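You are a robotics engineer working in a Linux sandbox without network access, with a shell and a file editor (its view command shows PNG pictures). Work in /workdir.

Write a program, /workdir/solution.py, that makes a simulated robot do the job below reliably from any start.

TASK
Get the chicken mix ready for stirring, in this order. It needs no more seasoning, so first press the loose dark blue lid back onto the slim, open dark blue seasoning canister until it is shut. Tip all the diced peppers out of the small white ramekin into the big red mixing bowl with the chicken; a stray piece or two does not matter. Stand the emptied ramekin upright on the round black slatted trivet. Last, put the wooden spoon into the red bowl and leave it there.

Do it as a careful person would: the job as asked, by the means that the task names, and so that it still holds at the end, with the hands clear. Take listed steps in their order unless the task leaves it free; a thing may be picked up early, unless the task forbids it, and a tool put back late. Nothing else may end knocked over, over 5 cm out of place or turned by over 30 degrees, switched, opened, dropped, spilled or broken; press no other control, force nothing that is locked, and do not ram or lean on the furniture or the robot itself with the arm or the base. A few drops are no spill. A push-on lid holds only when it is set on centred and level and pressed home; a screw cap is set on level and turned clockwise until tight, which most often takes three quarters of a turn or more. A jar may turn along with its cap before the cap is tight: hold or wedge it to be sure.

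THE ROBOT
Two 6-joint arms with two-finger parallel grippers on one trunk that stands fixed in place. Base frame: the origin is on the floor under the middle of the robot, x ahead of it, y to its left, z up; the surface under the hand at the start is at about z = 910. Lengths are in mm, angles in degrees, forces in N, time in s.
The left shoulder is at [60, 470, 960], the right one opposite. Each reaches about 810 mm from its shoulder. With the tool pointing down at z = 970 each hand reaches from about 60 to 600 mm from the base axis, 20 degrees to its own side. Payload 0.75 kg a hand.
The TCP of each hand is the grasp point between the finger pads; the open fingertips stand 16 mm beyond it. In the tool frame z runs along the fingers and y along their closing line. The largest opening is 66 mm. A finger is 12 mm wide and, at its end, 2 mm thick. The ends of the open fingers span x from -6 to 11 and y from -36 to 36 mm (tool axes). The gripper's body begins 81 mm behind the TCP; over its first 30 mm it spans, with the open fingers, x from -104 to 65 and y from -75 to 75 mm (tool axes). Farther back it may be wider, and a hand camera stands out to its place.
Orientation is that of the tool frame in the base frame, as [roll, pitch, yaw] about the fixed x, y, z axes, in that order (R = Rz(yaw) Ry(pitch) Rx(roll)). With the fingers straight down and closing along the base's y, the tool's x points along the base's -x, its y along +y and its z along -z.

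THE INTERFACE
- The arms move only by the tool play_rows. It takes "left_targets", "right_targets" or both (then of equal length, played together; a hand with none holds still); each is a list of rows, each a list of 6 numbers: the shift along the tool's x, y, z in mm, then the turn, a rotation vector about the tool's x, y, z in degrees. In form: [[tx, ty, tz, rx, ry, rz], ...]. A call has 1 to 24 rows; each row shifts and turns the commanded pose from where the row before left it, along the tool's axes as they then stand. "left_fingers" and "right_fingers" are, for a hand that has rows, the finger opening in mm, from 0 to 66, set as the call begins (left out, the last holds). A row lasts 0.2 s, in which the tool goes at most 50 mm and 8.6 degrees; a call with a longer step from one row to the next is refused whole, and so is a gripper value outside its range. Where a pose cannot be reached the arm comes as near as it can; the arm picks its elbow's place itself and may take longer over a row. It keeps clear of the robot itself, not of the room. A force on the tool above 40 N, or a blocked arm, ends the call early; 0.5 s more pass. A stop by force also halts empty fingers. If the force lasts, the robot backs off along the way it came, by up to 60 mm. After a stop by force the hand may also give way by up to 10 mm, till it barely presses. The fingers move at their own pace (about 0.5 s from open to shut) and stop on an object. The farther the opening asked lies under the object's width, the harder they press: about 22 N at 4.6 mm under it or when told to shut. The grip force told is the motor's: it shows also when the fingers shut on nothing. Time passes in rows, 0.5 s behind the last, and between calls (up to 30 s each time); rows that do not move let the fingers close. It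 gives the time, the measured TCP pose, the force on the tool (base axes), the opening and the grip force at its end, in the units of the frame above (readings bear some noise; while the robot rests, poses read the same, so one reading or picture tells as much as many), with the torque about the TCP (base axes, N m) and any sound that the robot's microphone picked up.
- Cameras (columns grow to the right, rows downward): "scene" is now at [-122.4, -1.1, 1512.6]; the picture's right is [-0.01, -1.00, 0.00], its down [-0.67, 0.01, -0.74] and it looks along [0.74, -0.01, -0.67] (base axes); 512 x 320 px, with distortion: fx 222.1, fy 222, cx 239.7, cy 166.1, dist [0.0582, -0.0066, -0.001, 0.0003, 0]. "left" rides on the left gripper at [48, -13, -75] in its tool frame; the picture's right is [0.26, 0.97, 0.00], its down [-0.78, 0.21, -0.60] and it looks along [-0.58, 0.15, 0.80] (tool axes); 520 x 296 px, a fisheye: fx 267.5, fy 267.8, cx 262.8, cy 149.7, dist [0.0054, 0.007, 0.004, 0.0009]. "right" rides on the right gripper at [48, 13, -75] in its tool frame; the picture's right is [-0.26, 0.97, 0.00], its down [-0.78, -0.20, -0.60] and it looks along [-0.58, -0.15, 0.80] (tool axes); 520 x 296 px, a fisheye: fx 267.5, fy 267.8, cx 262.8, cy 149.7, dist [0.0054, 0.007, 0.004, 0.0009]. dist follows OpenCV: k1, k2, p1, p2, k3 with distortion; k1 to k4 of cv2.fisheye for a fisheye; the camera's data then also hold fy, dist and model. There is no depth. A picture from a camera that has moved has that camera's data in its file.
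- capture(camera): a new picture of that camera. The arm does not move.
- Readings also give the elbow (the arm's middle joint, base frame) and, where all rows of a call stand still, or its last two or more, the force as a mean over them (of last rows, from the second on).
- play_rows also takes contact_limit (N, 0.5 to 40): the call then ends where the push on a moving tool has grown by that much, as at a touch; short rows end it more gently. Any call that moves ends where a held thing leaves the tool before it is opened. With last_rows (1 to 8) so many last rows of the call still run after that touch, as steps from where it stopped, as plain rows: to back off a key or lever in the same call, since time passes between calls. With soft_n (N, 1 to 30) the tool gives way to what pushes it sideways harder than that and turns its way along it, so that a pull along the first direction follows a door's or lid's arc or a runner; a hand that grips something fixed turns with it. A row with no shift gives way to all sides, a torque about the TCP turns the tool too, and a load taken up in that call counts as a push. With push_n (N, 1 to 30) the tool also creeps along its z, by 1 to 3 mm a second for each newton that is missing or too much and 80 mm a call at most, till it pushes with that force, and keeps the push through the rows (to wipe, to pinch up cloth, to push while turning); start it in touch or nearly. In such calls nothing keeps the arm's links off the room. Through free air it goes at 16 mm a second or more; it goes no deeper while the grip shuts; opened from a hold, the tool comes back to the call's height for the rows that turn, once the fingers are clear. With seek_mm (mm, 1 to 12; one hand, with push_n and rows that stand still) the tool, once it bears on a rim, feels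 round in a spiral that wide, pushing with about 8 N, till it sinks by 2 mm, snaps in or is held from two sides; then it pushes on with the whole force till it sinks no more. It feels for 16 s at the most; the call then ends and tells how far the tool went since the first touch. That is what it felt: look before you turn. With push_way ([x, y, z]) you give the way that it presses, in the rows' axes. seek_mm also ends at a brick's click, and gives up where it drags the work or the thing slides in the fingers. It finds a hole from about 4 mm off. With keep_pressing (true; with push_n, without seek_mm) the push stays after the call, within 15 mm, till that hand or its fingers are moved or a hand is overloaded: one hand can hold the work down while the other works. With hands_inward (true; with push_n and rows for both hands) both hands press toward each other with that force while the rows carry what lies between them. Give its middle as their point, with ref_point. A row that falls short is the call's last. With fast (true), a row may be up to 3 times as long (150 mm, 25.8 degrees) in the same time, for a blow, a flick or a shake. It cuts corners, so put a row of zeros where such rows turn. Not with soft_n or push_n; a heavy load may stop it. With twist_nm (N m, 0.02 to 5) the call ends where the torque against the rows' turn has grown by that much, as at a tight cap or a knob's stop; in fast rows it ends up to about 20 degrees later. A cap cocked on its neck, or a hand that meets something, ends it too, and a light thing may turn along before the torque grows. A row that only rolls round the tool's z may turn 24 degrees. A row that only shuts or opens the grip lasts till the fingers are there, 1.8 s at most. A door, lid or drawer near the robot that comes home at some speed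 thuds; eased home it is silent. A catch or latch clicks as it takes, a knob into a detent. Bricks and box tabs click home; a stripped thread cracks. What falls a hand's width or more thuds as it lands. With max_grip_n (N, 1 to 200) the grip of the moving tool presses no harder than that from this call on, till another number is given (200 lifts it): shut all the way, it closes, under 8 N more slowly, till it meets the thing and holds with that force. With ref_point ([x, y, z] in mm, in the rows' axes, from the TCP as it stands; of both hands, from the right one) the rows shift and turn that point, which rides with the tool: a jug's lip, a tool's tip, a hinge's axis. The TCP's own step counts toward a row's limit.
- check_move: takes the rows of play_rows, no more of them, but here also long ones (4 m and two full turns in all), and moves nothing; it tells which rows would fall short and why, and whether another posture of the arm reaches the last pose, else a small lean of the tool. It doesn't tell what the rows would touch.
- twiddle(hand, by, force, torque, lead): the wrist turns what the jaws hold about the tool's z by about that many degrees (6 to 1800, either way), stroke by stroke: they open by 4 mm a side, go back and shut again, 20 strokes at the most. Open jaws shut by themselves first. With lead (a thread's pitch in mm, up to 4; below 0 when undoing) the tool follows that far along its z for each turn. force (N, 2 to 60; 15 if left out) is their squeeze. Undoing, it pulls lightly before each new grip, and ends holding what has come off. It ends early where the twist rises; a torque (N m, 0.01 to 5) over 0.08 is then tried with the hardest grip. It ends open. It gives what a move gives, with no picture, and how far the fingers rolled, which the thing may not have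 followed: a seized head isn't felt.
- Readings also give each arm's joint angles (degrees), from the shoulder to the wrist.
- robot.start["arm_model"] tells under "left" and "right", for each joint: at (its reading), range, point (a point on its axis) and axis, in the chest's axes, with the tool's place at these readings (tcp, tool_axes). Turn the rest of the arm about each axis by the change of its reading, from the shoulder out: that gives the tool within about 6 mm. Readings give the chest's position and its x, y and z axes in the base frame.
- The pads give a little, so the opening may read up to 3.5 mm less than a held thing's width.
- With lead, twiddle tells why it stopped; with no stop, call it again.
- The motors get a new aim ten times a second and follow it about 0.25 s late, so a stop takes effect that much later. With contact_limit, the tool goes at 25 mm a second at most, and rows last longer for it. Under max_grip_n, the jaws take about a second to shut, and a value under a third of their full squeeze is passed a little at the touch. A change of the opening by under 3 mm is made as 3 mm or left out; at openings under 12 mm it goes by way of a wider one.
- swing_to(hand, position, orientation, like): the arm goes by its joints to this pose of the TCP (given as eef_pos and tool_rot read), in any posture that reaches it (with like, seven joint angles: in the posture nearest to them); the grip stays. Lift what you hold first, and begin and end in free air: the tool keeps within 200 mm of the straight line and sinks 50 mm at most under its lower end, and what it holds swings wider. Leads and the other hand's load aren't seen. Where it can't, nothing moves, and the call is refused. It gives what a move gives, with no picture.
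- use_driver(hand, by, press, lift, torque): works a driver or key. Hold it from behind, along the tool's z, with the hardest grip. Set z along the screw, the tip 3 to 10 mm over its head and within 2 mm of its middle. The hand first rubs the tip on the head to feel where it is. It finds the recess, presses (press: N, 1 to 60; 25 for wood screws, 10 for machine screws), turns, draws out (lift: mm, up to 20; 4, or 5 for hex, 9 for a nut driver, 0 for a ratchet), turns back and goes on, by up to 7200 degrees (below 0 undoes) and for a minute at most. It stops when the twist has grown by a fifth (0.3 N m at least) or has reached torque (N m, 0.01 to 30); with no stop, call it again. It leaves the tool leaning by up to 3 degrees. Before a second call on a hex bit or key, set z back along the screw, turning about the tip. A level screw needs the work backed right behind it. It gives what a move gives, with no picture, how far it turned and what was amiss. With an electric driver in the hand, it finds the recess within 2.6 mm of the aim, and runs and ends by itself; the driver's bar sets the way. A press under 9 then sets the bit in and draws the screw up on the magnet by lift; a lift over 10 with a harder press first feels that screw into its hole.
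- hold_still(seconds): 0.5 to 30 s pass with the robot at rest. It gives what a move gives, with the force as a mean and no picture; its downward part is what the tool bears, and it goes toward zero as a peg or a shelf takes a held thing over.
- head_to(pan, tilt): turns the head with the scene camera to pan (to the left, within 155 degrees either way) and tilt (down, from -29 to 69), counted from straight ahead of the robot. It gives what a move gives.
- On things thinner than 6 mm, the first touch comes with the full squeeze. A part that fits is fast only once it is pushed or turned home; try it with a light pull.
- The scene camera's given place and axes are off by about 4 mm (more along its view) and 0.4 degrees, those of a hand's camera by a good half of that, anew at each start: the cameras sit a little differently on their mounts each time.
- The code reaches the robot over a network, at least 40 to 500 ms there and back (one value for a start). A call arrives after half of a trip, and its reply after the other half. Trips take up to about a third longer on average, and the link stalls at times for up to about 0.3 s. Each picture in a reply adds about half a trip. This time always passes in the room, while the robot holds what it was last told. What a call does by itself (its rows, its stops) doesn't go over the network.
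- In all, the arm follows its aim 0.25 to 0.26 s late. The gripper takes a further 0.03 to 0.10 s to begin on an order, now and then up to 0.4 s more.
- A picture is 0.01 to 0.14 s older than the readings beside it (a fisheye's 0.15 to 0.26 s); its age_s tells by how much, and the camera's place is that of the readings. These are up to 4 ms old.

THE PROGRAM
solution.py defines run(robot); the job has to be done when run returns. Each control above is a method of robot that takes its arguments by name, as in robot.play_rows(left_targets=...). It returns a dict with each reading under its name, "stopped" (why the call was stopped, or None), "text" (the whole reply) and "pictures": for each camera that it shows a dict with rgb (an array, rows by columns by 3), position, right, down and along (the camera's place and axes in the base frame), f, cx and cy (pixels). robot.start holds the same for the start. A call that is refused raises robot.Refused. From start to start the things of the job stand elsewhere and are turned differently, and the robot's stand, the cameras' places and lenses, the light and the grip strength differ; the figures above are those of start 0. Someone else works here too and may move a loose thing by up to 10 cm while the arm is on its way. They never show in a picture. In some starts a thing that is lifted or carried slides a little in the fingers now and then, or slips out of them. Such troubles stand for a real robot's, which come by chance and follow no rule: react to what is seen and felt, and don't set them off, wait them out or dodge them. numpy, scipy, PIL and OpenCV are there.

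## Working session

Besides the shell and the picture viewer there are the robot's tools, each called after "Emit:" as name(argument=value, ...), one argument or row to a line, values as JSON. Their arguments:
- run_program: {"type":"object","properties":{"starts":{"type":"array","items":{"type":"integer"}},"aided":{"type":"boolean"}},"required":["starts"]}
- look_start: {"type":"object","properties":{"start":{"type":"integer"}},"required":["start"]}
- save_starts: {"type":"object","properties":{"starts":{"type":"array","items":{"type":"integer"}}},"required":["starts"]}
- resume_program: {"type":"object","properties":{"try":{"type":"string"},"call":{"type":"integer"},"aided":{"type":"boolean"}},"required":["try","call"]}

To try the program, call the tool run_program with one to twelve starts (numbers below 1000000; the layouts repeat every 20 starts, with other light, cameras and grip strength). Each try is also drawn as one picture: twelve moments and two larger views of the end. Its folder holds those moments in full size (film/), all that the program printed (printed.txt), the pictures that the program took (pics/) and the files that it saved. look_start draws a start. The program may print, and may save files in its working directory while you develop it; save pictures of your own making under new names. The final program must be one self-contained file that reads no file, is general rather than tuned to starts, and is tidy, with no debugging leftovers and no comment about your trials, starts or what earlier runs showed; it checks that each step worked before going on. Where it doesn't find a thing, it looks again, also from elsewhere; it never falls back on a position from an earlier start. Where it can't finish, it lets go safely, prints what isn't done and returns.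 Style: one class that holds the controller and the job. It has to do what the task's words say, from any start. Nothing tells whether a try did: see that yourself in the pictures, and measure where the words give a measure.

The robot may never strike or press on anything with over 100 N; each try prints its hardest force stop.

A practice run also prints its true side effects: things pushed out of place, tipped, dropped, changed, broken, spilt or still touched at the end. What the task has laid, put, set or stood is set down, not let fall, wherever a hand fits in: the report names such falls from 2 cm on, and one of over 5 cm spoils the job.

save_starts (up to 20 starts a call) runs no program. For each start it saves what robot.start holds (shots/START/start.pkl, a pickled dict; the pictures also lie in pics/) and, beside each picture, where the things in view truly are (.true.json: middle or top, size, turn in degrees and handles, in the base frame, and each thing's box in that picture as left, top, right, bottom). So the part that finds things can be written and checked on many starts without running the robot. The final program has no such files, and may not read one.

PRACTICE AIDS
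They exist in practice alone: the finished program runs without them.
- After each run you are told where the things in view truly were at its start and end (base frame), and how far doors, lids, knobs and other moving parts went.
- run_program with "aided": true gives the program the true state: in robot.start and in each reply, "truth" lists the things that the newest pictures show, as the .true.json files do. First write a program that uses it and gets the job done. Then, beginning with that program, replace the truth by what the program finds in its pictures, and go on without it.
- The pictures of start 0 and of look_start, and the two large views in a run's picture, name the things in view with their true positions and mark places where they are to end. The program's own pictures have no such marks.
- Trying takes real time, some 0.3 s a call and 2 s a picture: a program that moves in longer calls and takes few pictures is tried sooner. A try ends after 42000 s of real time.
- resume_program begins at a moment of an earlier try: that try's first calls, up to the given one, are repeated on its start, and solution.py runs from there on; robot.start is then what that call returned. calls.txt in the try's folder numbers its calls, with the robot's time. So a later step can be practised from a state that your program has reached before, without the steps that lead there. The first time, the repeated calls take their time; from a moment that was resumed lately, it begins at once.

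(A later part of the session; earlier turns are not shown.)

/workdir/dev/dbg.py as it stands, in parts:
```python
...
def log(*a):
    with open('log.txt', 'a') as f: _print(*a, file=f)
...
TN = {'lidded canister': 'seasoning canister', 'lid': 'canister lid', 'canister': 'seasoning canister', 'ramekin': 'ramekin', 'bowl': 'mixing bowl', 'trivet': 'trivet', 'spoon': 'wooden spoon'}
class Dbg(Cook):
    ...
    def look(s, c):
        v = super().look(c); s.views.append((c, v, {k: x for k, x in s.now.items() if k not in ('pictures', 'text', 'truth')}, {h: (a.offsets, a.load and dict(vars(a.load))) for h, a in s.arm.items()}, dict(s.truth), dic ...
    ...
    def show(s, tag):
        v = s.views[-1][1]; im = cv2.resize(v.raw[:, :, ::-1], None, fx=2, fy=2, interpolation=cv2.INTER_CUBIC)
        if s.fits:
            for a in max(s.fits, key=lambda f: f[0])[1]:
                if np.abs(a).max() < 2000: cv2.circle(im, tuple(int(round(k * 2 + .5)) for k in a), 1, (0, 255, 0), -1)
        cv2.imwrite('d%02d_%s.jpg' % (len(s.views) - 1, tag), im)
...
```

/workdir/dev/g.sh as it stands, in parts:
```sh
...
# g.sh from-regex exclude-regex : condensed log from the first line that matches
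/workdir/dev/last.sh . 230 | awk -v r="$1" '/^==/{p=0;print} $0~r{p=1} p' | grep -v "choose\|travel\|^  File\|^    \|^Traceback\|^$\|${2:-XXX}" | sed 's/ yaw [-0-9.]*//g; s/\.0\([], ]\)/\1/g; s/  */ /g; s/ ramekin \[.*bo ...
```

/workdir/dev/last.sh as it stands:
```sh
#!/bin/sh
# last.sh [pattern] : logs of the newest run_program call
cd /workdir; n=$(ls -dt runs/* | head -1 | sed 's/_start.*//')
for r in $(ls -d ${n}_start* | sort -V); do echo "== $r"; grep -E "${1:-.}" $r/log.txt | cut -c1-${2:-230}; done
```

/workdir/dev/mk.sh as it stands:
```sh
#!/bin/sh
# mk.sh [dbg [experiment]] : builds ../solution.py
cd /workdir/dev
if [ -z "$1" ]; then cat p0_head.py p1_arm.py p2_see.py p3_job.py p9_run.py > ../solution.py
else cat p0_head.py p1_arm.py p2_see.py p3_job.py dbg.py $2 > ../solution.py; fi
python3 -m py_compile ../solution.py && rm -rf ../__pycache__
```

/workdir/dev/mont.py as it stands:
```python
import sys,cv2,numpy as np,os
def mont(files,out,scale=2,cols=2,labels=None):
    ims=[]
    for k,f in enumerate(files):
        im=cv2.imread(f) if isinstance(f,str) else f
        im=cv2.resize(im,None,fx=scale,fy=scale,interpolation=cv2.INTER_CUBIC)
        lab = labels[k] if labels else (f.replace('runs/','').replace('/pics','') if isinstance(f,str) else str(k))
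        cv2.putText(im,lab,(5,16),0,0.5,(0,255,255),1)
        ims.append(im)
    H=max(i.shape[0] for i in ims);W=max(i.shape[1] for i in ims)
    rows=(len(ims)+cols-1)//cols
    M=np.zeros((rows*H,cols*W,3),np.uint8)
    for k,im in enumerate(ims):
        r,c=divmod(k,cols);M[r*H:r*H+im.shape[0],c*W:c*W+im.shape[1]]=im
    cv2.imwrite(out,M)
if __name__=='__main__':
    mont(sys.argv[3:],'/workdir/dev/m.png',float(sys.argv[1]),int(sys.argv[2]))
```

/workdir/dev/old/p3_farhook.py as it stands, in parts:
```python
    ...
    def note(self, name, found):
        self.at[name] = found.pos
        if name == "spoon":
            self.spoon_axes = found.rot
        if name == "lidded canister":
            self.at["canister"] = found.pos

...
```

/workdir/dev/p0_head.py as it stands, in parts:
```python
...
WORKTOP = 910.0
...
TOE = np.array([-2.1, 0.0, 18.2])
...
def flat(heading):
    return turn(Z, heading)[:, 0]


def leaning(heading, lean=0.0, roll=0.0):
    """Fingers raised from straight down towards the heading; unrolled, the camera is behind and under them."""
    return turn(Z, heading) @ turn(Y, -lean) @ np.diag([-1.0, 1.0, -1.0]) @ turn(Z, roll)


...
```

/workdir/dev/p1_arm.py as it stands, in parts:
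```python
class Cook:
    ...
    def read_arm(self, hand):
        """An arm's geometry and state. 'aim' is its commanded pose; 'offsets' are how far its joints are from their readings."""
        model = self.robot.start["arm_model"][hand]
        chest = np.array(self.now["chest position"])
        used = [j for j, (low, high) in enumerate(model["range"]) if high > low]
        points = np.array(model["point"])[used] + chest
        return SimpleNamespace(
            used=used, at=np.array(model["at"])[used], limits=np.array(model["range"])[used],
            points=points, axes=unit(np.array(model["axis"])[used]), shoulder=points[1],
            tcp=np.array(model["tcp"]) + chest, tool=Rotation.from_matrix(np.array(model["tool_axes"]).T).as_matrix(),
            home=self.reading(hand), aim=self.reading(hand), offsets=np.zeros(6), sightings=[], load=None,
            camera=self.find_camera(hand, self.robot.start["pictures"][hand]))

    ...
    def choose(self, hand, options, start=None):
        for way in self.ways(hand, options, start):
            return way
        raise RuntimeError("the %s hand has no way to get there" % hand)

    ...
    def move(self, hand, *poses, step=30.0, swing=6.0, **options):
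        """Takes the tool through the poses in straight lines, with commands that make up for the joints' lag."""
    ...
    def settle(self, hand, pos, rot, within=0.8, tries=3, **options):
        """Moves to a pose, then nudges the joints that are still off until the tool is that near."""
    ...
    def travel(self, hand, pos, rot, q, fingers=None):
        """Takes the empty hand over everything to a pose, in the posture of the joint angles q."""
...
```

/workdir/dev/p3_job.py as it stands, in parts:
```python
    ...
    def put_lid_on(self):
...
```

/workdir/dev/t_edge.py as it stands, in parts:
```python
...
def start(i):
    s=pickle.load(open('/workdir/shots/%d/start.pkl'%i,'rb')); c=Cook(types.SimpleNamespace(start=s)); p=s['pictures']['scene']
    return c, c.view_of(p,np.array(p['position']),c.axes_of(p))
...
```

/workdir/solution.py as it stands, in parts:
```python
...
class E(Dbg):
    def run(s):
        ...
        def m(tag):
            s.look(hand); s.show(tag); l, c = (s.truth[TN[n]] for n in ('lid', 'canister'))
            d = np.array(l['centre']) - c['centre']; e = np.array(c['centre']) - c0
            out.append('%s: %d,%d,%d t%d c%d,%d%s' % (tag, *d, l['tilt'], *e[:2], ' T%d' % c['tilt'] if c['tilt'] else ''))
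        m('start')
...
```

```bash
cd /workdir/dev; sed -n '/def set_lid/,/def press_lid/p' old/p3_farhook.py; ls -l --time-style=full-iso old/p3_farhook.py | cut -c30-; ls -ld --time-style=full-iso ../runs/0{38,39,40,41,42,43,44}_start0 | cut -c30-; for r in ../runs/0{39,40,41,42}_start*; do echo == $r; tail -9 $r/log.txt | grep -v "^ *File\|^    " | sed 's/yaw [-0-9.]*//g; s/\.0\([], ]\)/\1/g; s/  */ /g; s/canister/can/g' | cut -c1-170 | tail -5; done
```

```text
    def set_lid(self, hand):
        """Hooks the lid's far side over the canister's rim, then draws the lower finger out from under its near side."""
        load, side = self.arm[hand].load, np.sign(-self.arm[hand].shoulder[1])

        def at(ahead, up, aside=0.0):
            rot = self.edgewise(hand, 0.0, heading, 20.0)[1]
            rot = turn(np.degrees(np.cross(rot @ load.rot[:, 2], unit(Z + 0.25 * flat(heading))))) @ rot
            return self.at["canister"] + turn(Z, heading) @ (ahead, aside * side, 110 + up) - rot @ load.pos, rot

        def sight_canister(search=0.0, least=0.6):
            view = self.check_load(hand)
            pos, rot = self.pose(hand)
            self.hide(view, pos + (load.pos + np.vstack([rings(0, 35), rings(-7, 35)]) @ load.rot.T) @ rot.T)
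            return self.sight(hand, "canister", search, view, least)

        pos, rot = self.pose(hand)
        self.move(hand, (pos + 25 * Z, rot), (pos + 45 * X + 140 * Z, rot), step=20)
        self.check_load(hand)
        options = []
        for heading in range(-40, 41, 10):
            options.append((0.2 * abs(heading), heading, [at(-30, 55), at(0, 10), at(-30, 10)]))
        heading, _ = self.choose(hand, options, self.joints(hand))
        self.move(hand, at(-30, 55, 0))
        if sight_canister(130) > 12:
            self.move(hand, at(-30, 55, 0))
            sight_canister(40)
        self.settle(hand, *at(-5, 40, -6), 1.5, 1)
        sight_canister()
        self.settle(hand, *at(6, 22, -1), 1.0, 2)
        sight_canister(least=0.3)
        self.settle(hand, *at(5.5, 10.5, -1), 0.7, 3, step=4)
        for _ in range(5):
            sight_canister(least=0.3)
            miss = at(self.ahead, 10, -1.1)[0] - self.pose(hand)[0]
            log('   miss', miss)
            if np.linalg.norm(miss * (1, 1, 0.4)) < 0.7:
                break
            self.settle(hand, *at(self.ahead, 10, -1.1), 0.4, 3, step=2)
        self.arm[hand].load = None
        self.grip(hand, 11)
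        self.look(hand); self.show('open'); log('open', self.tt('lid'), self.tt('canister'))
        self.move(hand, at(-10, 10), step=2)
        self.move(hand, at(-40, 11), at(-40, 35, 8), step=15)
        self.look(hand); self.show('landed'); log('landed', self.tt('lid'), self.tt('canister'))

    def press_lid(self):
7 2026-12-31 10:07:41.028535996 +0000 old/p3_farhook.py
 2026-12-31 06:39:45.164009784 +0000 ../runs/038_start0
 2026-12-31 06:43:03.680018158 +0000 ../runs/039_start0
 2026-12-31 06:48:12.324031176 +0000 ../runs/040_start0
 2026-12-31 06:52:40.296042478 +0000 ../runs/041_start0
 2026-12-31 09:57:03.896509122 +0000 ../runs/042_start0
 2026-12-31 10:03:27.776525314 +0000 ../runs/043_start0
 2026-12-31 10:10:28.228543048 +0000 ../runs/044_start0
== ../runs/039_start0
RuntimeError: the can can't be made out

END t=65 calls 46 lid [392, -266, 1046] tilt 35 can [400, -280, 965] tilt 0 ramekin [360, 190, 939] tilt 0 bowl [400, -50, 966] tilt 0 trivet [340, 360, 919] tilt 0 spoon
== ../runs/039_start1
RuntimeError: the lid can't be made out

END t=50 calls 29 lid [232, -228, 914] tilt 0 can [400, -280, 965] tilt 0 ramekin [360, 190, 939] tilt 0 bowl [400, -50, 966] tilt 0 trivet [340, 360, 919] tilt 0 spoon [
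== ../runs/040_start0
RuntimeError: the lid can't be made out

END t=97 calls 73 lid [428, -346, 914] tilt 0 can [401, -280, 965] tilt 0 ramekin [360, 190, 939] tilt 0 bowl [400, -50, 966] tilt 0 trivet [340, 360, 919] tilt 0 spoon [
== ../runs/040_start1
RuntimeError: the lid can't be made out

END t=50 calls 29 lid [233, -230, 914] tilt 0 can [400, -280, 965] tilt 0 ramekin [360, 190, 939] tilt 0 bowl [400, -50, 966] tilt 0 trivet [340, 360, 919] tilt 0 spoon [
== ../runs/041_start0
 press 18 c80 t=105 pos [ 386.9 -280.6 1043.7] lead [-3.6 0.2 -9.5] F [ 2.2 2.6 14.8] w 0 g 17.3 q [ 31 -5 100 -3 72 6]
 press 24 c81 t=107 pos [ 383.9 -280. 1040.6] lead [ -4.1 -0.9 -13.2] F [ 2.8 1.7 18.1] w 0 g 17.4 q [ 32 -5 100 -2 72 6]
 TEXT 82 ['heard: snap']
 press 28 c82 t=109 pos [ 383. -280.1 1040.1] lead [ -5.6 -1.2 -17.1] F [ 7.2 3.8 27.5] w 0 g 17.2 q [ 32 -5 100 -2 72 6]
END t=112 calls 83 lid [400, -281, 1018] tilt 0 can [400, -281, 965] tilt 0 ramekin [360, 190, 939] tilt 0 bowl [400, -50, 966] tilt 0 trivet [340, 360, 919] tilt 0 spoon
== ../runs/041_start1
RuntimeError: the lid can't be made out

END t=105 calls 74 lid [408, -280, 1023] tilt 2 can [400, -280, 965] tilt 0 ramekin [360, 190, 939] tilt 0 bowl [400, -50, 966] tilt 0 trivet [340, 360, 919] tilt 0 spoon
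== ../runs/042_start0
-6 lid [404, -283, 1022] tilt 7 can [400, -280, 965] tilt 0 
-10 lid [404, -283, 1022] tilt 7 can [400, -280, 965] tilt 0 
 sight v21 lid [ 395.9 -286.3 1011.6] err [-8.1 -3.3 -6.9] skew [-2.3 -1. -1.4] score 0.00 match 0.30/2
lid [404, -283, 1022] tilt 7 can [400, -280, 965] tilt 0 
END t=83 calls 63 lid [404, -283, 1022] tilt 7 can [400, -280, 965] tilt 0 ramekin [360, 190, 939] tilt 0 bowl [400, -50, 966] tilt 0 trivet [340, 360, 919] tilt 0 spoon 
== ../runs/042_start1
-6 lid [403, -278, 1022] tilt 7 can [400, -280, 965] tilt 0 
-10 lid [403, -278, 1022] tilt 7 can [400, -280, 965] tilt 0 
 sight v22 lid [ 396.5 -301.9 1004.1] err [ -6.5 -23.9 -14.4] skew [-4.3 -3.2 -0.1] score 0.00 match 0.61/2
lid [403, -278, 1022] tilt 7 can [400, -280, 965] tilt 0 
END t=94 calls 65 lid [403, -278, 1022] tilt 7 can [400, -280, 965] tilt 0 ramekin [360, 190, 939] tilt 0 bowl [400, -50, 966] tilt 0 trivet [340, 360, 919] tilt 0 spoon 
== ../runs/042_start2
-6 lid [404, -182, 1022] tilt 7 can [400, -180, 965] tilt 0 
-10 lid [404, -182, 1022] tilt 7 can [400, -180, 965] tilt 0 
 sight v22 lid [ 398.6 -177. 1020.6] err [-5.4 5. 2.1] skew [ 0.5 -0.8 0.1] score 0.00 match 0.34/2
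lid [404, -182, 1022] tilt 7 can [400, -180, 965] tilt 0 
END t=82 calls 66 lid [404, -182, 1022] tilt 7 can [400, -180, 965] tilt 0 ramekin [360, 290, 939] tilt 0 bowl [400, 50, 966] tilt 0 trivet [340, 460, 919] tilt 0 spoon [
== ../runs/042_start5
-6 lid [404, -228, 1022] tilt 7 can [400, -230, 965] tilt 0 
-10 lid [404, -228, 1022] tilt 7 can [400, -230, 965] tilt 0 
 sight v22 lid [ 411.6 -265.7 1007.1] err [ 7.6 -37.7 -11.4] skew [-5.2 -8.4 -3.4] score 0.00 match 0.22/2
lid [404, -228, 1022] tilt 7 can [400, -230, 965] tilt 0 
END t=80 calls 68 lid [404, -228, 1022] tilt 7 can [400, -230, 965] tilt 0 ramekin [360, 240, 939] tilt 0 bowl [400, 0, 966] tilt 0 trivet [340, 410, 919] tilt 0 spoon [5
```

```bash
cd /workdir/dev; cat > e9.py <<'EOF'
VAR = [dict(lean=40, depths=(27, 18, 10), jaws=40)]
class E(Dbg):
    def run(s):
        v = VAR[int(s.robot.start['pictures']['scene']['rgb'].sum()) % len(VAR)]
        s.put_lid_on(); hand = 'right'; log('VAR', v)
        can = s.at['canister'] * (1, 1, 0) + WORKTOP * Z
        reach = np.sqrt(32.6 ** 2 - (v['jaws'] / 2) ** 2)
        def at(off, depth):
            rot = leaning(s.landing, v['lean'])
            return can + (113.5 - depth) * Z + (off - reach) * flat(s.landing) - rot @ TOE, rot
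        d0 = v['depths'][0]
        _, q = s.choose(hand, [(0, None, [at(-32, -30), at(-32, d0), at(10, d0)])])
        s.travel(hand, *at(-32, -30), q, fingers=v['jaws'])
        out = []; c0 = np.array(s.truth[TN['canister']]['centre'])
        def m(tag):
            s.look(hand); s.show(tag); l, c = (s.truth[TN[n]] for n in ('lid', 'canister'))
            d = np.array(l['centre']) - c['centre']; e = np.array(c['centre']) - c0
            out.append('%s: %d,%d,%d t%d c%d,%d%s' % (tag, *d, l['tilt'], *e[:2], ' T%d' % c['tilt'] if c['tilt'] else ''))
        for k, depth in enumerate(v['depths']):
            s.settle(hand, *at(-28 if k == 0 else -12, depth), 1.2, 1, step=10)
            m('b%d' % k)
            s.move(hand, at(7 + k, depth), step=2.5); m('p%d' % k)
            s.move(hand, at(-6, depth), step=4)
        m('end')
        log('PUSH', ' | '.join(out))
EXP = E
EOF
./mk.sh dbg e9.py
```

```text
(no output)
```

Emit:
run_program(
  starts=[2,5,6,7,14,15,16,17],
  aided=true,
)

```text
start 2: the program ran to its end; ended at 102 s after 73 calls; force stops 0; side effects: none; picture: runs/050_start2/film.png
truly, at the start (base frame, mm): seasoning canister middle [400.0, -180.0, 965.0], turned -90.0 degrees; ramekin middle [360.0, 290.0, 939.0], turned -90.0 degrees; mixing bowl middle [400.0, 50.0, 966.0], turned -90.0 degrees; trivet middle [340.0, 460.0, 919.0], turned -90.0 degrees; wooden spoon middle [537.0, -245.0, 922.0], turned -89.0 degrees; canister lid middle [340.0, -280.0, 914.0], turned -90.0 degrees; chip bowl middle [580.0, -650.0, 953.0], turned -90.0 degrees; top worktop unit drawer middle [458.0, 470.0, 780.0], slid to 0.0 (shut 0.0, open 475.0); spoon rest middle [537.0, -235.0, 917.0], turned -89.0 degrees
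truly, at the end (base frame, mm): seasoning canister middle [404.0, -177.0, 965.0], turned -91.0 degrees; ramekin middle [360.0, 290.0, 939.0], turned -90.0 degrees; mixing bowl middle [400.0, 50.0, 966.0], turned -90.0 degrees; trivet middle [340.0, 460.0, 919.0], turned -90.0 degrees; wooden spoon middle [537.0, -245.0, 922.0], turned -89.0 degrees; canister lid middle [405.0, -177.0, 1020.0], turned -89.0 degrees; spoon rest middle [537.0, -235.0, 917.0], turned -89.0 degrees; top worktop unit drawer middle [458.0, 470.0, 780.0], slid to 0.0 (shut 0.0, open 475.0)
truly, parts that move: top worktop unit drawer slides from 0 (shut) to 475 (open) mm: 0 at the start, 0 to 0 on the way, 0 at the end; right pan cupboard door turns from 0 (shut) to 108 (open) degrees: 0 at the start, 0 to 0 on the way, 0 at the end

start 5: the program ran to its end; ended at 97 s after 71 calls; force stops 0; side effects: none; picture: runs/050_start5/film.png
truly, at the start (base frame, mm): seasoning canister middle [400.0, -230.0, 965.0], turned -90.0 degrees; ramekin middle [360.0, 240.0, 939.0], turned -90.0 degrees; mixing bowl middle [400.0, 0.0, 966.0], turned -90.0 degrees; trivet middle [340.0, 410.0, 919.0], turned -90.0 degrees; wooden spoon middle [537.0, -295.0, 922.0], turned -89.0 degrees; canister lid middle [340.0, -330.0, 914.0], turned -90.0 degrees; spoon rest middle [537.0, -285.0, 917.0], turned -89.0 degrees; top worktop unit drawer middle [458.0, 420.0, 780.0], slid to 0.0 (shut 0.0, open 475.0); chip bowl middle [580.0, -700.0, 953.0], turned -90.0 degrees
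truly, at the end (base frame, mm): seasoning canister middle [407.0, -227.0, 965.0], turned -89.0 degrees; ramekin middle [360.0, 240.0, 939.0], turned -90.0 degrees; mixing bowl middle [400.0, 0.0, 966.0], turned -90.0 degrees; trivet middle [340.0, 410.0, 919.0], turned -90.0 degrees; wooden spoon middle [537.0, -295.0, 922.0], turned -89.0 degrees; canister lid middle [408.0, -225.0, 1022.0], turned -64.0 degrees; spoon rest middle [537.0, -285.0, 917.0], turned -89.0 degrees; top worktop unit drawer middle [458.0, 420.0, 780.0], slid to 0.0 (shut 0.0, open 475.0)
truly, parts that move: top worktop unit drawer slides from 0 (shut) to 475 (open) mm: 0 at the start, 0 to 0 on the way, 0 at the end; right pan cupboard door turns from 0 (shut) to 108 (open) degrees: 0 at the start, 0 to 0 on the way, 0 at the end; left pan cupboard door turns from 0 (shut) to 108 (open) degrees: 0 at the start, 0 to 0 on the way, 0 at the end

start 6: the program ran to its end; ended at 85 s after 67 calls; force stops 0; side effects: none; picture: runs/050_start6/film.png
truly, at the start (base frame, mm): seasoning canister middle [400.0, -280.0, 965.0], turned -90.0 degrees; ramekin middle [360.0, 190.0, 939.0], turned -90.0 degrees; mixing bowl middle [400.0, -50.0, 966.0], turned -90.0 degrees; trivet middle [340.0, 360.0, 919.0], turned -90.0 degrees; wooden spoon middle [537.0, -345.0, 922.0], turned -89.0 degrees; canister lid middle [340.0, -380.0, 914.0], turned -90.0 degrees; spoon rest middle [537.0, -335.0, 917.0], turned -89.0 degrees; top worktop unit drawer middle [458.0, 370.0, 780.0], slid to 0.0 (shut 0.0, open 475.0)
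truly, at the end (base frame, mm): seasoning canister middle [410.0, -279.0, 965.0], turned -91.0 degrees; ramekin middle [360.0, 190.0, 939.0], turned -90.0 degrees; mixing bowl middle [400.0, -50.0, 966.0], turned -90.0 degrees; trivet middle [340.0, 360.0, 919.0], turned -90.0 degrees; wooden spoon middle [537.0, -345.0, 922.0], turned -89.0 degrees; canister lid middle [414.0, -276.0, 1022.0], turned -73.0 degrees; spoon rest middle [537.0, -335.0, 917.0], turned -89.0 degrees; top worktop unit drawer middle [458.0, 370.0, 780.0], slid to 0.0 (shut 0.0, open 475.0)
truly, parts that move: top worktop unit drawer slides from 0 (shut) to 475 (open) mm: 0 at the start, 0 to 0 on the way, 0 at the end; right pan cupboard door turns from 0 (shut) to 108 (open) degrees: 0 at the start, 0 to 0 on the way, 0 at the end; left pan cupboard door turns from 0 (shut) to 108 (open) degrees: 0 at the start, 0 to 0 on the way, 0 at the end

start 7: the program ran to its end; ended at 111 s after 69 calls; force stops 0; side effects: none; picture: runs/050_start7/film.png
truly, at the start (base frame, mm): seasoning canister middle [400.0, -280.0, 965.0], turned -90.0 degrees; ramekin middle [360.0, 190.0, 939.0], turned -90.0 degrees; mixing bowl middle [400.0, -50.0, 966.0], turned -90.0 degrees; trivet middle [340.0, 360.0, 919.0], turned -90.0 degrees; wooden spoon middle [537.0, -345.0, 922.0], turned -89.0 degrees; canister lid middle [340.0, -380.0, 914.0], turned -90.0 degrees; spoon rest middle [537.0, -335.0, 917.0], turned -89.0 degrees; top worktop unit drawer middle [458.0, 370.0, 780.0], slid to 0.0 (shut 0.0, open 475.0)
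truly, at the end (base frame, mm): seasoning canister middle [405.0, -280.0, 965.0], turned -87.0 degrees; ramekin middle [360.0, 190.0, 939.0], turned -90.0 degrees; mixing bowl middle [400.0, -50.0, 966.0], turned -90.0 degrees; trivet middle [340.0, 360.0, 919.0], turned -90.0 degrees; wooden spoon middle [537.0, -345.0, 922.0], turned -89.0 degrees; canister lid middle [405.0, -280.0, 1020.0], turned -84.0 degrees; spoon rest middle [537.0, -335.0, 917.0], turned -89.0 degrees; top worktop unit drawer middle [458.0, 370.0, 780.0], slid to 0.0 (shut 0.0, open 475.0)
truly, parts that move: top worktop unit drawer slides from 0 (shut) to 475 (open) mm: 0 at the start, 0 to 0 on the way, 0 at the end; right pan cupboard door turns from 0 (shut) to 108 (open) degrees: 0 at the start, 0 to 0 on the way, 0 at the end; left pan cupboard door turns from 0 (shut) to 108 (open) degrees: 0 at the start, 0 to 0 on the way, 0 at the end

start 14: the program ran to its end; ended at 86 s after 72 calls; force stops 0; side effects: none; picture: runs/050_start14/film.png
truly, at the start (base frame, mm): seasoning canister middle [400.0, -330.0, 965.0], turned -90.0 degrees; ramekin middle [360.0, 140.0, 939.0], turned -90.0 degrees; mixing bowl middle [400.0, -100.0, 966.0], turned -90.0 degrees; trivet middle [340.0, 310.0, 919.0], turned -90.0 degrees; wooden spoon middle [537.0, -395.0, 922.0], turned -89.0 degrees; canister lid middle [340.0, -430.0, 914.0], turned -90.0 degrees; spoon rest middle [537.0, -385.0, 917.0], turned -89.0 degrees; top worktop unit drawer middle [458.0, 320.0, 780.0], slid to 0.0 (shut 0.0, open 475.0)
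truly, at the end (base frame, mm): seasoning canister middle [407.0, -332.0, 965.0], turned -88.0 degrees; ramekin middle [360.0, 140.0, 939.0], turned -90.0 degrees; mixing bowl middle [400.0, -100.0, 966.0], turned -90.0 degrees; trivet middle [340.0, 310.0, 919.0], turned -90.0 degrees; wooden spoon middle [537.0, -395.0, 922.0], turned -89.0 degrees; canister lid middle [407.0, -330.0, 1022.0], turned -91.0 degrees; spoon rest middle [537.0, -385.0, 917.0], turned -89.0 degrees; top worktop unit drawer middle [458.0, 320.0, 780.0], slid to 0.0 (shut 0.0, open 475.0)
truly, parts that move: top worktop unit drawer slides from 0 (shut) to 475 (open) mm: 0 at the start, 0 to 0 on the way, 0 at the end; right pan cupboard door turns from 0 (shut) to 108 (open) degrees: 0 at the start, 0 to 0 on the way, 0 at the end; left pan cupboard door turns from 0 (shut) to 108 (open) degrees: 0 at the start, 0 to 0 on the way, 0 at the end

start 15: the program ran to its end; ended at 89 s after 69 calls; force stops 0; side effects: none; picture: runs/050_start15/film.png
truly, at the start (base frame, mm): seasoning canister middle [500.0, -180.0, 965.0], turned -90.0 degrees; ramekin middle [460.0, 290.0, 939.0], turned -90.0 degrees; mixing bowl middle [500.0, 50.0, 966.0], turned -90.0 degrees; trivet middle [440.0, 460.0, 919.0], turned -90.0 degrees; wooden spoon middle [637.0, -245.0, 922.0], turned -89.0 degrees; canister lid middle [440.0, -280.0, 914.0], turned -90.0 degrees
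truly, at the end (base frame, mm): seasoning canister middle [505.0, -178.0, 965.0], turned -89.0 degrees; ramekin middle [460.0, 290.0, 939.0], turned -90.0 degrees; mixing bowl middle [500.0, 50.0, 966.0], turned -90.0 degrees; trivet middle [440.0, 460.0, 919.0], turned -90.0 degrees; wooden spoon middle [637.0, -245.0, 922.0], turned -89.0 degrees; canister lid middle [506.0, -178.0, 1020.0], turned -92.0 degrees; spoon rest middle [637.0, -235.0, 917.0], turned -89.0 degrees
truly, parts that move: right pan cupboard door turns from 0 (shut) to 108 (open) degrees: 0 at the start, 0 to 0 on the way, 0 at the end

start 16: the program ran to its end; ended at 88 s after 71 calls; force stops 0; side effects: none; picture: runs/050_start16/film.png
truly, at the start (base frame, mm): seasoning canister middle [450.0, -280.0, 965.0], turned -90.0 degrees; ramekin middle [410.0, 190.0, 939.0], turned -90.0 degrees; mixing bowl middle [450.0, -50.0, 966.0], turned -90.0 degrees; trivet middle [390.0, 360.0, 919.0], turned -90.0 degrees; wooden spoon middle [587.0, -345.0, 922.0], turned -89.0 degrees; canister lid middle [390.0, -380.0, 914.0], turned -90.0 degrees; spoon rest middle [587.0, -335.0, 917.0], turned -89.0 degrees; top worktop unit drawer middle [508.0, 370.0, 780.0], slid to 0.0 (shut 0.0, open 475.0)
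truly, at the end (base frame, mm): seasoning canister middle [452.0, -278.0, 965.0], turned -88.0 degrees; ramekin middle [410.0, 190.0, 939.0], turned -90.0 degrees; mixing bowl middle [450.0, -50.0, 966.0], turned -90.0 degrees; trivet middle [390.0, 360.0, 919.0], turned -90.0 degrees; wooden spoon middle [587.0, -345.0, 922.0], turned -89.0 degrees; canister lid middle [452.0, -278.0, 1020.0], turned -69.0 degrees; spoon rest middle [587.0, -335.0, 917.0], turned -89.0 degrees; top worktop unit drawer middle [508.0, 370.0, 780.0], slid to 0.0 (shut 0.0, open 475.0)
truly, parts that move: top worktop unit drawer slides from 0 (shut) to 475 (open) mm: 0 at the start, 0 to 0 on the way, 0 at the end; right pan cupboard door turns from 0 (shut) to 108 (open) degrees: 0 at the start, 0 to 0 on the way, 0 at the end; left pan cupboard door turns from 0 (shut) to 108 (open) degrees: 0 at the start, 0 to 0 on the way, 0 at the end

start 17: the program ran to its end; ended at 85 s after 70 calls; force stops 0; side effects: none; picture: runs/050_start17/film.png
truly, at the start (base frame, mm): seasoning canister middle [450.0, -330.0, 965.0], turned -90.0 degrees; ramekin middle [410.0, 140.0, 939.0], turned -90.0 degrees; mixing bowl middle [450.0, -100.0, 966.0], turned -90.0 degrees; trivet middle [390.0, 310.0, 919.0], turned -90.0 degrees; wooden spoon middle [587.0, -395.0, 922.0], turned -89.0 degrees; canister lid middle [390.0, -430.0, 914.0], turned -90.0 degrees; spoon rest middle [587.0, -385.0, 917.0], turned -89.0 degrees
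truly, at the end (base frame, mm): seasoning canister middle [460.0, -332.0, 965.0], turned -86.0 degrees; ramekin middle [410.0, 140.0, 939.0], turned -90.0 degrees; mixing bowl middle [450.0, -100.0, 966.0], turned -90.0 degrees; trivet middle [390.0, 310.0, 919.0], turned -90.0 degrees; wooden spoon middle [587.0, -395.0, 922.0], turned -89.0 degrees; canister lid middle [460.0, -332.0, 1020.0], turned -81.0 degrees; spoon rest middle [587.0, -385.0, 917.0], turned -89.0 degrees
truly, parts that move: right pan cupboard door turns from 0 (shut) to 108 (open) degrees: 0 at the start, 0 to 0 on the way, 0 at the end; left pan cupboard door turns from 0 (shut) to 108 (open) degrees: 0 at the start, 0 to 0 on the way, 0 at the end
```

```bash
cd /workdir/dev; ./last.sh 'PUSH|Error|STOP' 260 | sed "s/'//g"
```

```text
== runs/050_start2
PUSH b0: -14,0,57 t10 c0,0 | p0: -8,1,57 t8 c3,1 | b1: -8,2,57 t8 c3,1 | p1: -2,2,57 t5 c4,2 | b2: -2,2,57 t5 c4,3 | p2: 0,0,55 t0 c5,3 | end: 1,0,55 t0 c4,3
== runs/050_start5
PUSH b0: -14,1,57 t10 c0,0 | p0: -7,1,57 t8 c6,2 | b1: -7,0,57 t8 c6,3 | p1: 1,2,57 t5 c7,3 | b2: 1,2,57 t5 c7,3 | p2: 1,2,57 t5 c7,3 | end: 1,2,57 t5 c7,3
== runs/050_start6
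PUSH b0: -12,1,57 t10 c0,0 | p0: -7,0,57 t8 c8,2 | b1: -7,0,57 t8 c8,2 | p1: -3,0,57 t5 c10,1 | b2: 4,3,57 t7 c10,1 | p2: 4,3,57 t7 c10,1 | end: 4,3,57 t7 c10,1
== runs/050_start7
PUSH b0: -14,3,57 t10 c0,0 | p0: -7,3,57 t8 c5,0 | b1: -6,2,57 t8 c5,0 | p1: -1,2,57 t5 c5,0 | b2: -1,2,57 t5 c5,0 | p2: 1,-1,54 t1 c6,0 T1 | end: 0,0,55 t0 c5,0
== runs/050_start14
PUSH b0: -10,5,57 t10 c0,0 | p0: -8,4,57 t9 c6,-2 | b1: -8,4,57 t9 c6,-2 | p1: -4,2,57 t7 c7,-2 | b2: -4,2,57 t7 c7,-2 | p2: 0,2,57 t5 c8,-2 | end: 0,2,57 t5 c7,-2
== runs/050_start15
PUSH b0: -14,0,57 t10 c0,0 | p0: -8,2,57 t9 c3,1 | b1: -9,1,57 t9 c4,2 | p1: -2,1,57 t6 c4,2 | b2: -2,1,57 t6 c4,2 | p2: 1,0,55 t0 c5,2 | end: 1,0,55 t0 c5,2
== runs/050_start16
PUSH b0: -15,0,56 t10 c0,0 | p0: -9,1,57 t9 c2,1 | b1: -9,1,57 t9 c2,1 | p1: -2,1,57 t5 c2,1 | b2: -2,1,57 t5 c2,1 | p2: 0,0,55 t0 c2,2 | end: 0,0,55 t0 c2,2
== runs/050_start17
PUSH b0: -10,3,57 t9 c0,0 | p0: -8,1,57 t8 c7,-1 | b1: -8,1,57 t8 c7,-1 | p1: -4,0,57 t6 c9,-2 | b2: -4,0,57 t7 c9,-2 | p2: 0,0,55 t0 c10,-2 | end: 0,0,55 t0 c10,-2
```

```bash
cd /workdir/dev; cat > e9.py <<'EOF'
VAR = [dict(lean=25, strokes=((-2, 16, 13), (4, 14, 13), (7, 14, 13)), jaws=0)]
class E(Dbg):
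    def run(s):
        v = VAR[int(s.robot.start['pictures']['scene']['rgb'].sum()) % len(VAR)]
        s.put_lid_on(); hand = 'right'; log('VAR', v)
        can = s.at['canister'] * (1, 1, 0) + WORKTOP * Z
        def at(off, depth):
            rot = leaning(s.landing, v['lean'])
            return can + (113.5 - depth) * Z + (off - 34) * flat(s.landing) - rot @ TOE, rot
        _, q = s.choose(hand, [(0, None, [at(-32, -30), at(-32, 18), at(10, 14)])])
        s.travel(hand, *at(-32, -30), q, fingers=v['jaws'])
        out = []; c0 = np.array(s.truth[TN['canister']]['centre'])
        def m(tag):
            s.look(hand); s.show(tag); l, c = (s.truth[TN[n]] for n in ('lid', 'canister'))
            d = np.array(l['centre']) - c['centre']; e = np.array(c['centre']) - c0
            out.append('%s: %d,%d,%d t%d c%d,%d%s' % (tag, *d, l['tilt'], *e[:2], ' T%d' % c['tilt'] if c['tilt'] else ''))
        for k, (to, d0, d1) in enumerate(v['strokes']):
            s.settle(hand, *at(-28 if k == 0 else -16, d0 + 2 * (k == 0)), 1.2, 1, step=10)
            m('b%d' % k)
            s.move(hand, at(to, d1), step=2); m('p%d' % k)
        s.move(hand, at(-16, 14), step=4)
        m('end')
        log('PUSH', ' | '.join(out))
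EXP = E
EOF
./mk.sh dbg e9.py
```

```text
(no output)
```

Emit:
run_program(
  starts=[5,6,8,9,14,15,16,19],
  aided=true,
)

```text
start 5: the program ran to its end; ended at 96 s after 71 calls; force stops 0; side effects: none; picture: runs/051_start5/film.png
truly, at the start (base frame, mm): seasoning canister middle [400.0, -230.0, 965.0], turned -90.0 degrees; ramekin middle [360.0, 240.0, 939.0], turned -90.0 degrees; mixing bowl middle [400.0, 0.0, 966.0], turned -90.0 degrees; trivet middle [340.0, 410.0, 919.0], turned -90.0 degrees; wooden spoon middle [537.0, -295.0, 922.0], turned -89.0 degrees; canister lid middle [340.0, -330.0, 914.0], turned -90.0 degrees; spoon rest middle [537.0, -285.0, 917.0], turned -89.0 degrees; top worktop unit drawer middle [458.0, 420.0, 780.0], slid to 0.0 (shut 0.0, open 475.0); chip bowl middle [580.0, -700.0, 953.0], turned -90.0 degrees
truly, at the end (base frame, mm): seasoning canister middle [403.0, -230.0, 965.0], turned -90.0 degrees; ramekin middle [360.0, 240.0, 939.0], turned -90.0 degrees; mixing bowl middle [400.0, 0.0, 966.0], turned -90.0 degrees; trivet middle [340.0, 410.0, 919.0], turned -90.0 degrees; wooden spoon middle [537.0, -295.0, 922.0], turned -89.0 degrees; canister lid middle [403.0, -230.0, 1020.0], turned -78.0 degrees; spoon rest middle [537.0, -285.0, 917.0], turned -89.0 degrees; top worktop unit drawer middle [458.0, 420.0, 780.0], slid to 0.0 (shut 0.0, open 475.0)
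truly, parts that move: top worktop unit drawer slides from 0 (shut) to 475 (open) mm: 0 at the start, 0 to 0 on the way, 0 at the end; right pan cupboard door turns from 0 (shut) to 108 (open) degrees: 0 at the start, 0 to 0 on the way, 0 at the end; left pan cupboard door turns from 0 (shut) to 108 (open) degrees: 0 at the start, 0 to 0 on the way, 0 at the end

start 6: the program ran to its end; ended at 82 s after 64 calls; force stops 0; side effects: none; picture: runs/051_start6/film.png
truly, at the start (base frame, mm): seasoning canister middle [400.0, -280.0, 965.0], turned -90.0 degrees; ramekin middle [360.0, 190.0, 939.0], turned -90.0 degrees; mixing bowl middle [400.0, -50.0, 966.0], turned -90.0 degrees; trivet middle [340.0, 360.0, 919.0], turned -90.0 degrees; wooden spoon middle [537.0, -345.0, 922.0], turned -89.0 degrees; canister lid middle [340.0, -380.0, 914.0], turned -90.0 degrees; spoon rest middle [537.0, -335.0, 917.0], turned -89.0 degrees; top worktop unit drawer middle [458.0, 370.0, 780.0], slid to 0.0 (shut 0.0, open 475.0)
truly, at the end (base frame, mm): seasoning canister middle [400.0, -279.0, 965.0], turned -91.0 degrees; ramekin middle [360.0, 190.0, 939.0], turned -90.0 degrees; mixing bowl middle [400.0, -50.0, 966.0], turned -90.0 degrees; trivet middle [340.0, 360.0, 919.0], turned -90.0 degrees; wooden spoon middle [537.0, -345.0, 922.0], turned -89.0 degrees; canister lid middle [400.0, -279.0, 1020.0], turned -85.0 degrees; spoon rest middle [537.0, -335.0, 917.0], turned -89.0 degrees; top worktop unit drawer middle [458.0, 370.0, 780.0], slid to 0.0 (shut 0.0, open 475.0)
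truly, parts that move: top worktop unit drawer slides from 0 (shut) to 475 (open) mm: 0 at the start, 0 to 0 on the way, 0 at the end; right pan cupboard door turns from 0 (shut) to 108 (open) degrees: 0 at the start, 0 to 0 on the way, 0 at the end; left pan cupboard door turns from 0 (shut) to 108 (open) degrees: 0 at the start, 0 to 0 on the way, 0 at the end

start 8: the program ran to its end; ended at 112 s after 69 calls; force stops 0; side effects: none; picture: runs/051_start8/film.png
truly, at the start (base frame, mm): seasoning canister middle [400.0, -280.0, 965.0], turned -90.0 degrees; ramekin middle [360.0, 190.0, 939.0], turned -90.0 degrees; mixing bowl middle [400.0, -50.0, 966.0], turned -90.0 degrees; trivet middle [340.0, 360.0, 919.0], turned -90.0 degrees; wooden spoon middle [537.0, -345.0, 922.0], turned -89.0 degrees; canister lid middle [340.0, -380.0, 914.0], turned -90.0 degrees; spoon rest middle [537.0, -335.0, 917.0], turned -89.0 degrees; top worktop unit drawer middle [458.0, 370.0, 780.0], slid to 0.0 (shut 0.0, open 475.0)
truly, at the end (base frame, mm): seasoning canister middle [401.0, -281.0, 965.0], turned -88.0 degrees; ramekin middle [360.0, 190.0, 939.0], turned -90.0 degrees; mixing bowl middle [400.0, -50.0, 966.0], turned -90.0 degrees; trivet middle [340.0, 360.0, 919.0], turned -90.0 degrees; wooden spoon middle [537.0, -345.0, 922.0], turned -89.0 degrees; canister lid middle [402.0, -283.0, 1022.0], turned -85.0 degrees; spoon rest middle [537.0, -335.0, 917.0], turned -89.0 degrees; top worktop unit drawer middle [458.0, 370.0, 780.0], slid to 0.0 (shut 0.0, open 475.0)
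truly, parts that move: top worktop unit drawer slides from 0 (shut) to 475 (open) mm: 0 at the start, 0 to 0 on the way, 0 at the end; right pan cupboard door turns from 0 (shut) to 108 (open) degrees: 0 at the start, 0 to 0 on the way, 0 at the end; left pan cupboard door turns from 0 (shut) to 108 (open) degrees: 0 at the start, 0 to 0 on the way, 0 at the end

start 9: the program ran to its end; ended at 91 s after 66 calls; force stops 0; side effects: none; picture: runs/051_start9/film.png
truly, at the start (base frame, mm): seasoning canister middle [400.0, -230.0, 965.0], turned -90.0 degrees; ramekin middle [360.0, 240.0, 939.0], turned -90.0 degrees; mixing bowl middle [400.0, 0.0, 966.0], turned -90.0 degrees; trivet middle [340.0, 410.0, 919.0], turned -90.0 degrees; wooden spoon middle [537.0, -295.0, 922.0], turned -89.0 degrees; canister lid middle [340.0, -330.0, 914.0], turned -90.0 degrees; spoon rest middle [537.0, -285.0, 917.0], turned -89.0 degrees; top worktop unit drawer middle [458.0, 420.0, 780.0], slid to 0.0 (shut 0.0, open 475.0); chip bowl middle [580.0, -700.0, 953.0], turned -90.0 degrees
truly, at the end (base frame, mm): seasoning canister middle [404.0, -230.0, 965.0], turned -90.0 degrees; ramekin middle [360.0, 240.0, 939.0], turned -90.0 degrees; mixing bowl middle [400.0, 0.0, 966.0], turned -90.0 degrees; trivet middle [340.0, 410.0, 919.0], turned -90.0 degrees; wooden spoon middle [537.0, -295.0, 922.0], turned -89.0 degrees; spoon rest middle [537.0, -285.0, 917.0], turned -89.0 degrees; top worktop unit drawer middle [458.0, 420.0, 780.0], slid to 0.0 (shut 0.0, open 475.0)
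truly, parts that move: top worktop unit drawer slides from 0 (shut) to 475 (open) mm: 0 at the start, 0 to 0 on the way, 0 at the end; right pan cupboard door turns from 0 (shut) to 108 (open) degrees: 0 at the start, 0 to 0 on the way, 0 at the end; left pan cupboard door turns from 0 (shut) to 108 (open) degrees: 0 at the start, 0 to 0 on the way, 0 at the end

start 14: the program ran to its end; ended at 83 s after 68 calls; force stops 0; side effects: none; picture: runs/051_start14/film.png
truly, at the start (base frame, mm): seasoning canister middle [400.0, -330.0, 965.0], turned -90.0 degrees; ramekin middle [360.0, 140.0, 939.0], turned -90.0 degrees; mixing bowl middle [400.0, -100.0, 966.0], turned -90.0 degrees; trivet middle [340.0, 310.0, 919.0], turned -90.0 degrees; wooden spoon middle [537.0, -395.0, 922.0], turned -89.0 degrees; canister lid middle [340.0, -430.0, 914.0], turned -90.0 degrees; spoon rest middle [537.0, -385.0, 917.0], turned -89.0 degrees; top worktop unit drawer middle [458.0, 320.0, 780.0], slid to 0.0 (shut 0.0, open 475.0)
truly, at the end (base frame, mm): seasoning canister middle [403.0, -331.0, 965.0], turned -91.0 degrees; ramekin middle [360.0, 140.0, 939.0], turned -90.0 degrees; mixing bowl middle [400.0, -100.0, 966.0], turned -90.0 degrees; trivet middle [340.0, 310.0, 919.0], turned -90.0 degrees; wooden spoon middle [537.0, -395.0, 922.0], turned -89.0 degrees; spoon rest middle [537.0, -385.0, 917.0], turned -89.0 degrees; top worktop unit drawer middle [458.0, 320.0, 780.0], slid to 0.0 (shut 0.0, open 475.0)
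truly, parts that move: top worktop unit drawer slides from 0 (shut) to 475 (open) mm: 0 at the start, 0 to 0 on the way, 0 at the end; right pan cupboard door turns from 0 (shut) to 108 (open) degrees: 0 at the start, 0 to 0 on the way, 0 at the end; left pan cupboard door turns from 0 (shut) to 108 (open) degrees: 0 at the start, 0 to 0 on the way, 0 at the end

start 15: the program ran to its end; ended at 86 s after 65 calls; force stops 0; side effects: none; picture: runs/051_start15/film.png
truly, at the start (base frame, mm): seasoning canister middle [500.0, -180.0, 965.0], turned -90.0 degrees; ramekin middle [460.0, 290.0, 939.0], turned -90.0 degrees; mixing bowl middle [500.0, 50.0, 966.0], turned -90.0 degrees; trivet middle [440.0, 460.0, 919.0], turned -90.0 degrees; wooden spoon middle [637.0, -245.0, 922.0], turned -89.0 degrees; canister lid middle [440.0, -280.0, 914.0], turned -90.0 degrees
truly, at the end (base frame, mm): seasoning canister middle [500.0, -180.0, 965.0], turned -91.0 degrees; ramekin middle [460.0, 290.0, 939.0], turned -90.0 degrees; mixing bowl middle [500.0, 50.0, 966.0], turned -90.0 degrees; trivet middle [440.0, 460.0, 919.0], turned -90.0 degrees; wooden spoon middle [637.0, -245.0, 922.0], turned -89.0 degrees; spoon rest middle [637.0, -235.0, 917.0], turned -89.0 degrees
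truly, parts that move: right pan cupboard door turns from 0 (shut) to 108 (open) degrees: 0 at the start, 0 to 0 on the way, 0 at the end

start 16: the program ran to its end; ended at 87 s after 71 calls; force stops 0; side effects: none; picture: runs/051_start16/film.png
truly, at the start (base frame, mm): seasoning canister middle [450.0, -280.0, 965.0], turned -90.0 degrees; ramekin middle [410.0, 190.0, 939.0], turned -90.0 degrees; mixing bowl middle [450.0, -50.0, 966.0], turned -90.0 degrees; trivet middle [390.0, 360.0, 919.0], turned -90.0 degrees; wooden spoon middle [587.0, -345.0, 922.0], turned -89.0 degrees; canister lid middle [390.0, -380.0, 914.0], turned -90.0 degrees; spoon rest middle [587.0, -335.0, 917.0], turned -89.0 degrees; top worktop unit drawer middle [508.0, 370.0, 780.0], slid to 0.0 (shut 0.0, open 475.0)
truly, at the end (base frame, mm): seasoning canister middle [450.0, -280.0, 965.0], turned -90.0 degrees; ramekin middle [410.0, 190.0, 939.0], turned -90.0 degrees; mixing bowl middle [450.0, -50.0, 966.0], turned -90.0 degrees; trivet middle [390.0, 360.0, 919.0], turned -90.0 degrees; wooden spoon middle [587.0, -345.0, 922.0], turned -89.0 degrees; spoon rest middle [587.0, -335.0, 917.0], turned -89.0 degrees; top worktop unit drawer middle [508.0, 370.0, 780.0], slid to 0.0 (shut 0.0, open 475.0)
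truly, parts that move: top worktop unit drawer slides from 0 (shut) to 475 (open) mm: 0 at the start, 0 to 0 on the way, 0 at the end; right pan cupboard door turns from 0 (shut) to 108 (open) degrees: 0 at the start, 0 to 0 on the way, 0 at the end; left pan cupboard door turns from 0 (shut) to 108 (open) degrees: 0 at the start, 0 to 0 on the way, 0 at the end

start 19: the program ran to its end; ended at 91 s after 67 calls; force stops 0; side effects: none; picture: runs/051_start19/film.png
truly, at the start (base frame, mm): seasoning canister middle [400.0, -180.0, 965.0], turned -90.0 degrees; ramekin middle [360.0, 290.0, 939.0], turned -90.0 degrees; mixing bowl middle [400.0, 50.0, 966.0], turned -90.0 degrees; trivet middle [340.0, 460.0, 919.0], turned -90.0 degrees; wooden spoon middle [537.0, -245.0, 922.0], turned -89.0 degrees; canister lid middle [340.0, -280.0, 914.0], turned -90.0 degrees; chip bowl middle [580.0, -650.0, 953.0], turned -90.0 degrees; top worktop unit drawer middle [458.0, 470.0, 780.0], slid to 0.0 (shut 0.0, open 475.0); spoon rest middle [537.0, -235.0, 917.0], turned -89.0 degrees
truly, at the end (base frame, mm): seasoning canister middle [404.0, -179.0, 965.0], turned -90.0 degrees; ramekin middle [360.0, 290.0, 939.0], turned -90.0 degrees; mixing bowl middle [400.0, 50.0, 966.0], turned -90.0 degrees; trivet middle [340.0, 460.0, 919.0], turned -90.0 degrees; wooden spoon middle [537.0, -245.0, 922.0], turned -89.0 degrees; canister lid middle [405.0, -179.0, 1020.0], turned -83.0 degrees; spoon rest middle [537.0, -235.0, 917.0], turned -89.0 degrees; top worktop unit drawer middle [458.0, 470.0, 780.0], slid to 0.0 (shut 0.0, open 475.0)
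truly, parts that move: top worktop unit drawer slides from 0 (shut) to 475 (open) mm: 0 at the start, 0 to 0 on the way, 0 at the end; right pan cupboard door turns from 0 (shut) to 108 (open) degrees: 0 at the start, 0 to 0 on the way, 0 at the end
```

```bash
cd /workdir/dev; ./last.sh 'PUSH|Error|STOP' 260 | sed "s/'//g"
```

```text
== runs/051_start5
PUSH b0: -13,-1,57 t10 c0,0 | p0: -4,-2,57 t7 c0,0 | b1: -4,-2,57 t7 c0,0 | p1: -4,5,67 t28 c3,0 | b2: -6,4,57 t8 c3,0 | p2: 2,0,54 t1 c4,0 T1 | end: 0,0,55 t0 c3,0
== runs/051_start6
PUSH b0: -17,3,56 t12 c0,0 | p0: -5,2,57 t8 c0,0 | b1: -4,2,57 t8 c0,0 | p1: 1,1,57 t5 c0,0 | b2: 2,0,55 t2 c2,0 T2 | p2: 2,0,55 t2 c2,0 T2 | end: 0,0,55 t0 c0,1
== runs/051_start8
PUSH b0: -13,0,57 t10 c0,0 | p0: -8,-2,57 t9 c0,0 | b1: -8,-2,57 t9 c0,0 | p1: -1,-2,56 t5 c0,0 | b2: -1,-2,56 t5 c0,0 | p2: 1,-2,57 t5 c1,-1 | end: 1,-2,57 t5 c1,-1
== runs/051_start9
PUSH b0: -14,-2,57 t10 c0,0 | p0: -5,-3,57 t7 c0,0 | b1: -5,-3,57 t7 c0,0 | p1: -5,7,69 t32 c4,0 | b2: -6,5,57 t8 c4,0 | p2: 1,0,55 t0 c4,0 | end: 0,0,55 t0 c4,0
== runs/051_start14
PUSH b0: -9,3,57 t9 c0,0 | p0: 0,0,55 t0 c1,0 | b1: 0,0,55 t0 c1,0 | p1: 2,-1,54 t2 c2,-1 T2 | b2: 0,0,55 t0 c1,0 | p2: 2,-1,55 t2 c5,-1 T2 | end: 1,0,55 t0 c3,-1
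== runs/051_start15
PUSH b0: -14,0,57 t10 c0,0 | p0: -5,-2,57 t8 c0,0 | b1: -5,-2,57 t7 c0,0 | p1: 0,0,55 t0 c1,0 | b2: 1,0,55 t0 c0,0 | p2: 2,-1,54 t2 c2,0 T2 | end: 0,0,55 t0 c0,0
== runs/051_start16
PUSH b0: -17,0,56 t11 c0,0 | p0: -9,-3,58 t12 c0,0 | b1: -9,-3,57 t9 c0,0 | p1: 3,1,57 t5 c0,0 | b2: 3,1,57 t5 c0,0 | p2: 3,1,57 t5 c0,0 | end: 3,1,57 t5 c0,0
== runs/051_start19
PUSH b0: -12,1,57 t10 c0,0 | p0: -4,2,57 t9 c0,0 | b1: -4,2,57 t7 c0,0 | p1: 1,0,55 t1 c1,0 T1 | b2: 1,0,55 t0 c0,0 | p2: 1,0,55 t2 c4,1 | end: 1,0,55 t0 c4,1
```

```bash
cd /workdir; python3 dev/mont.py 0.5 3 $(for r in 050_start5 050_start14 050_start6 050_start16 051_start8 051_start16; do ls runs/$r/d*_end.jpg; done)
```

```text
(no output)
```

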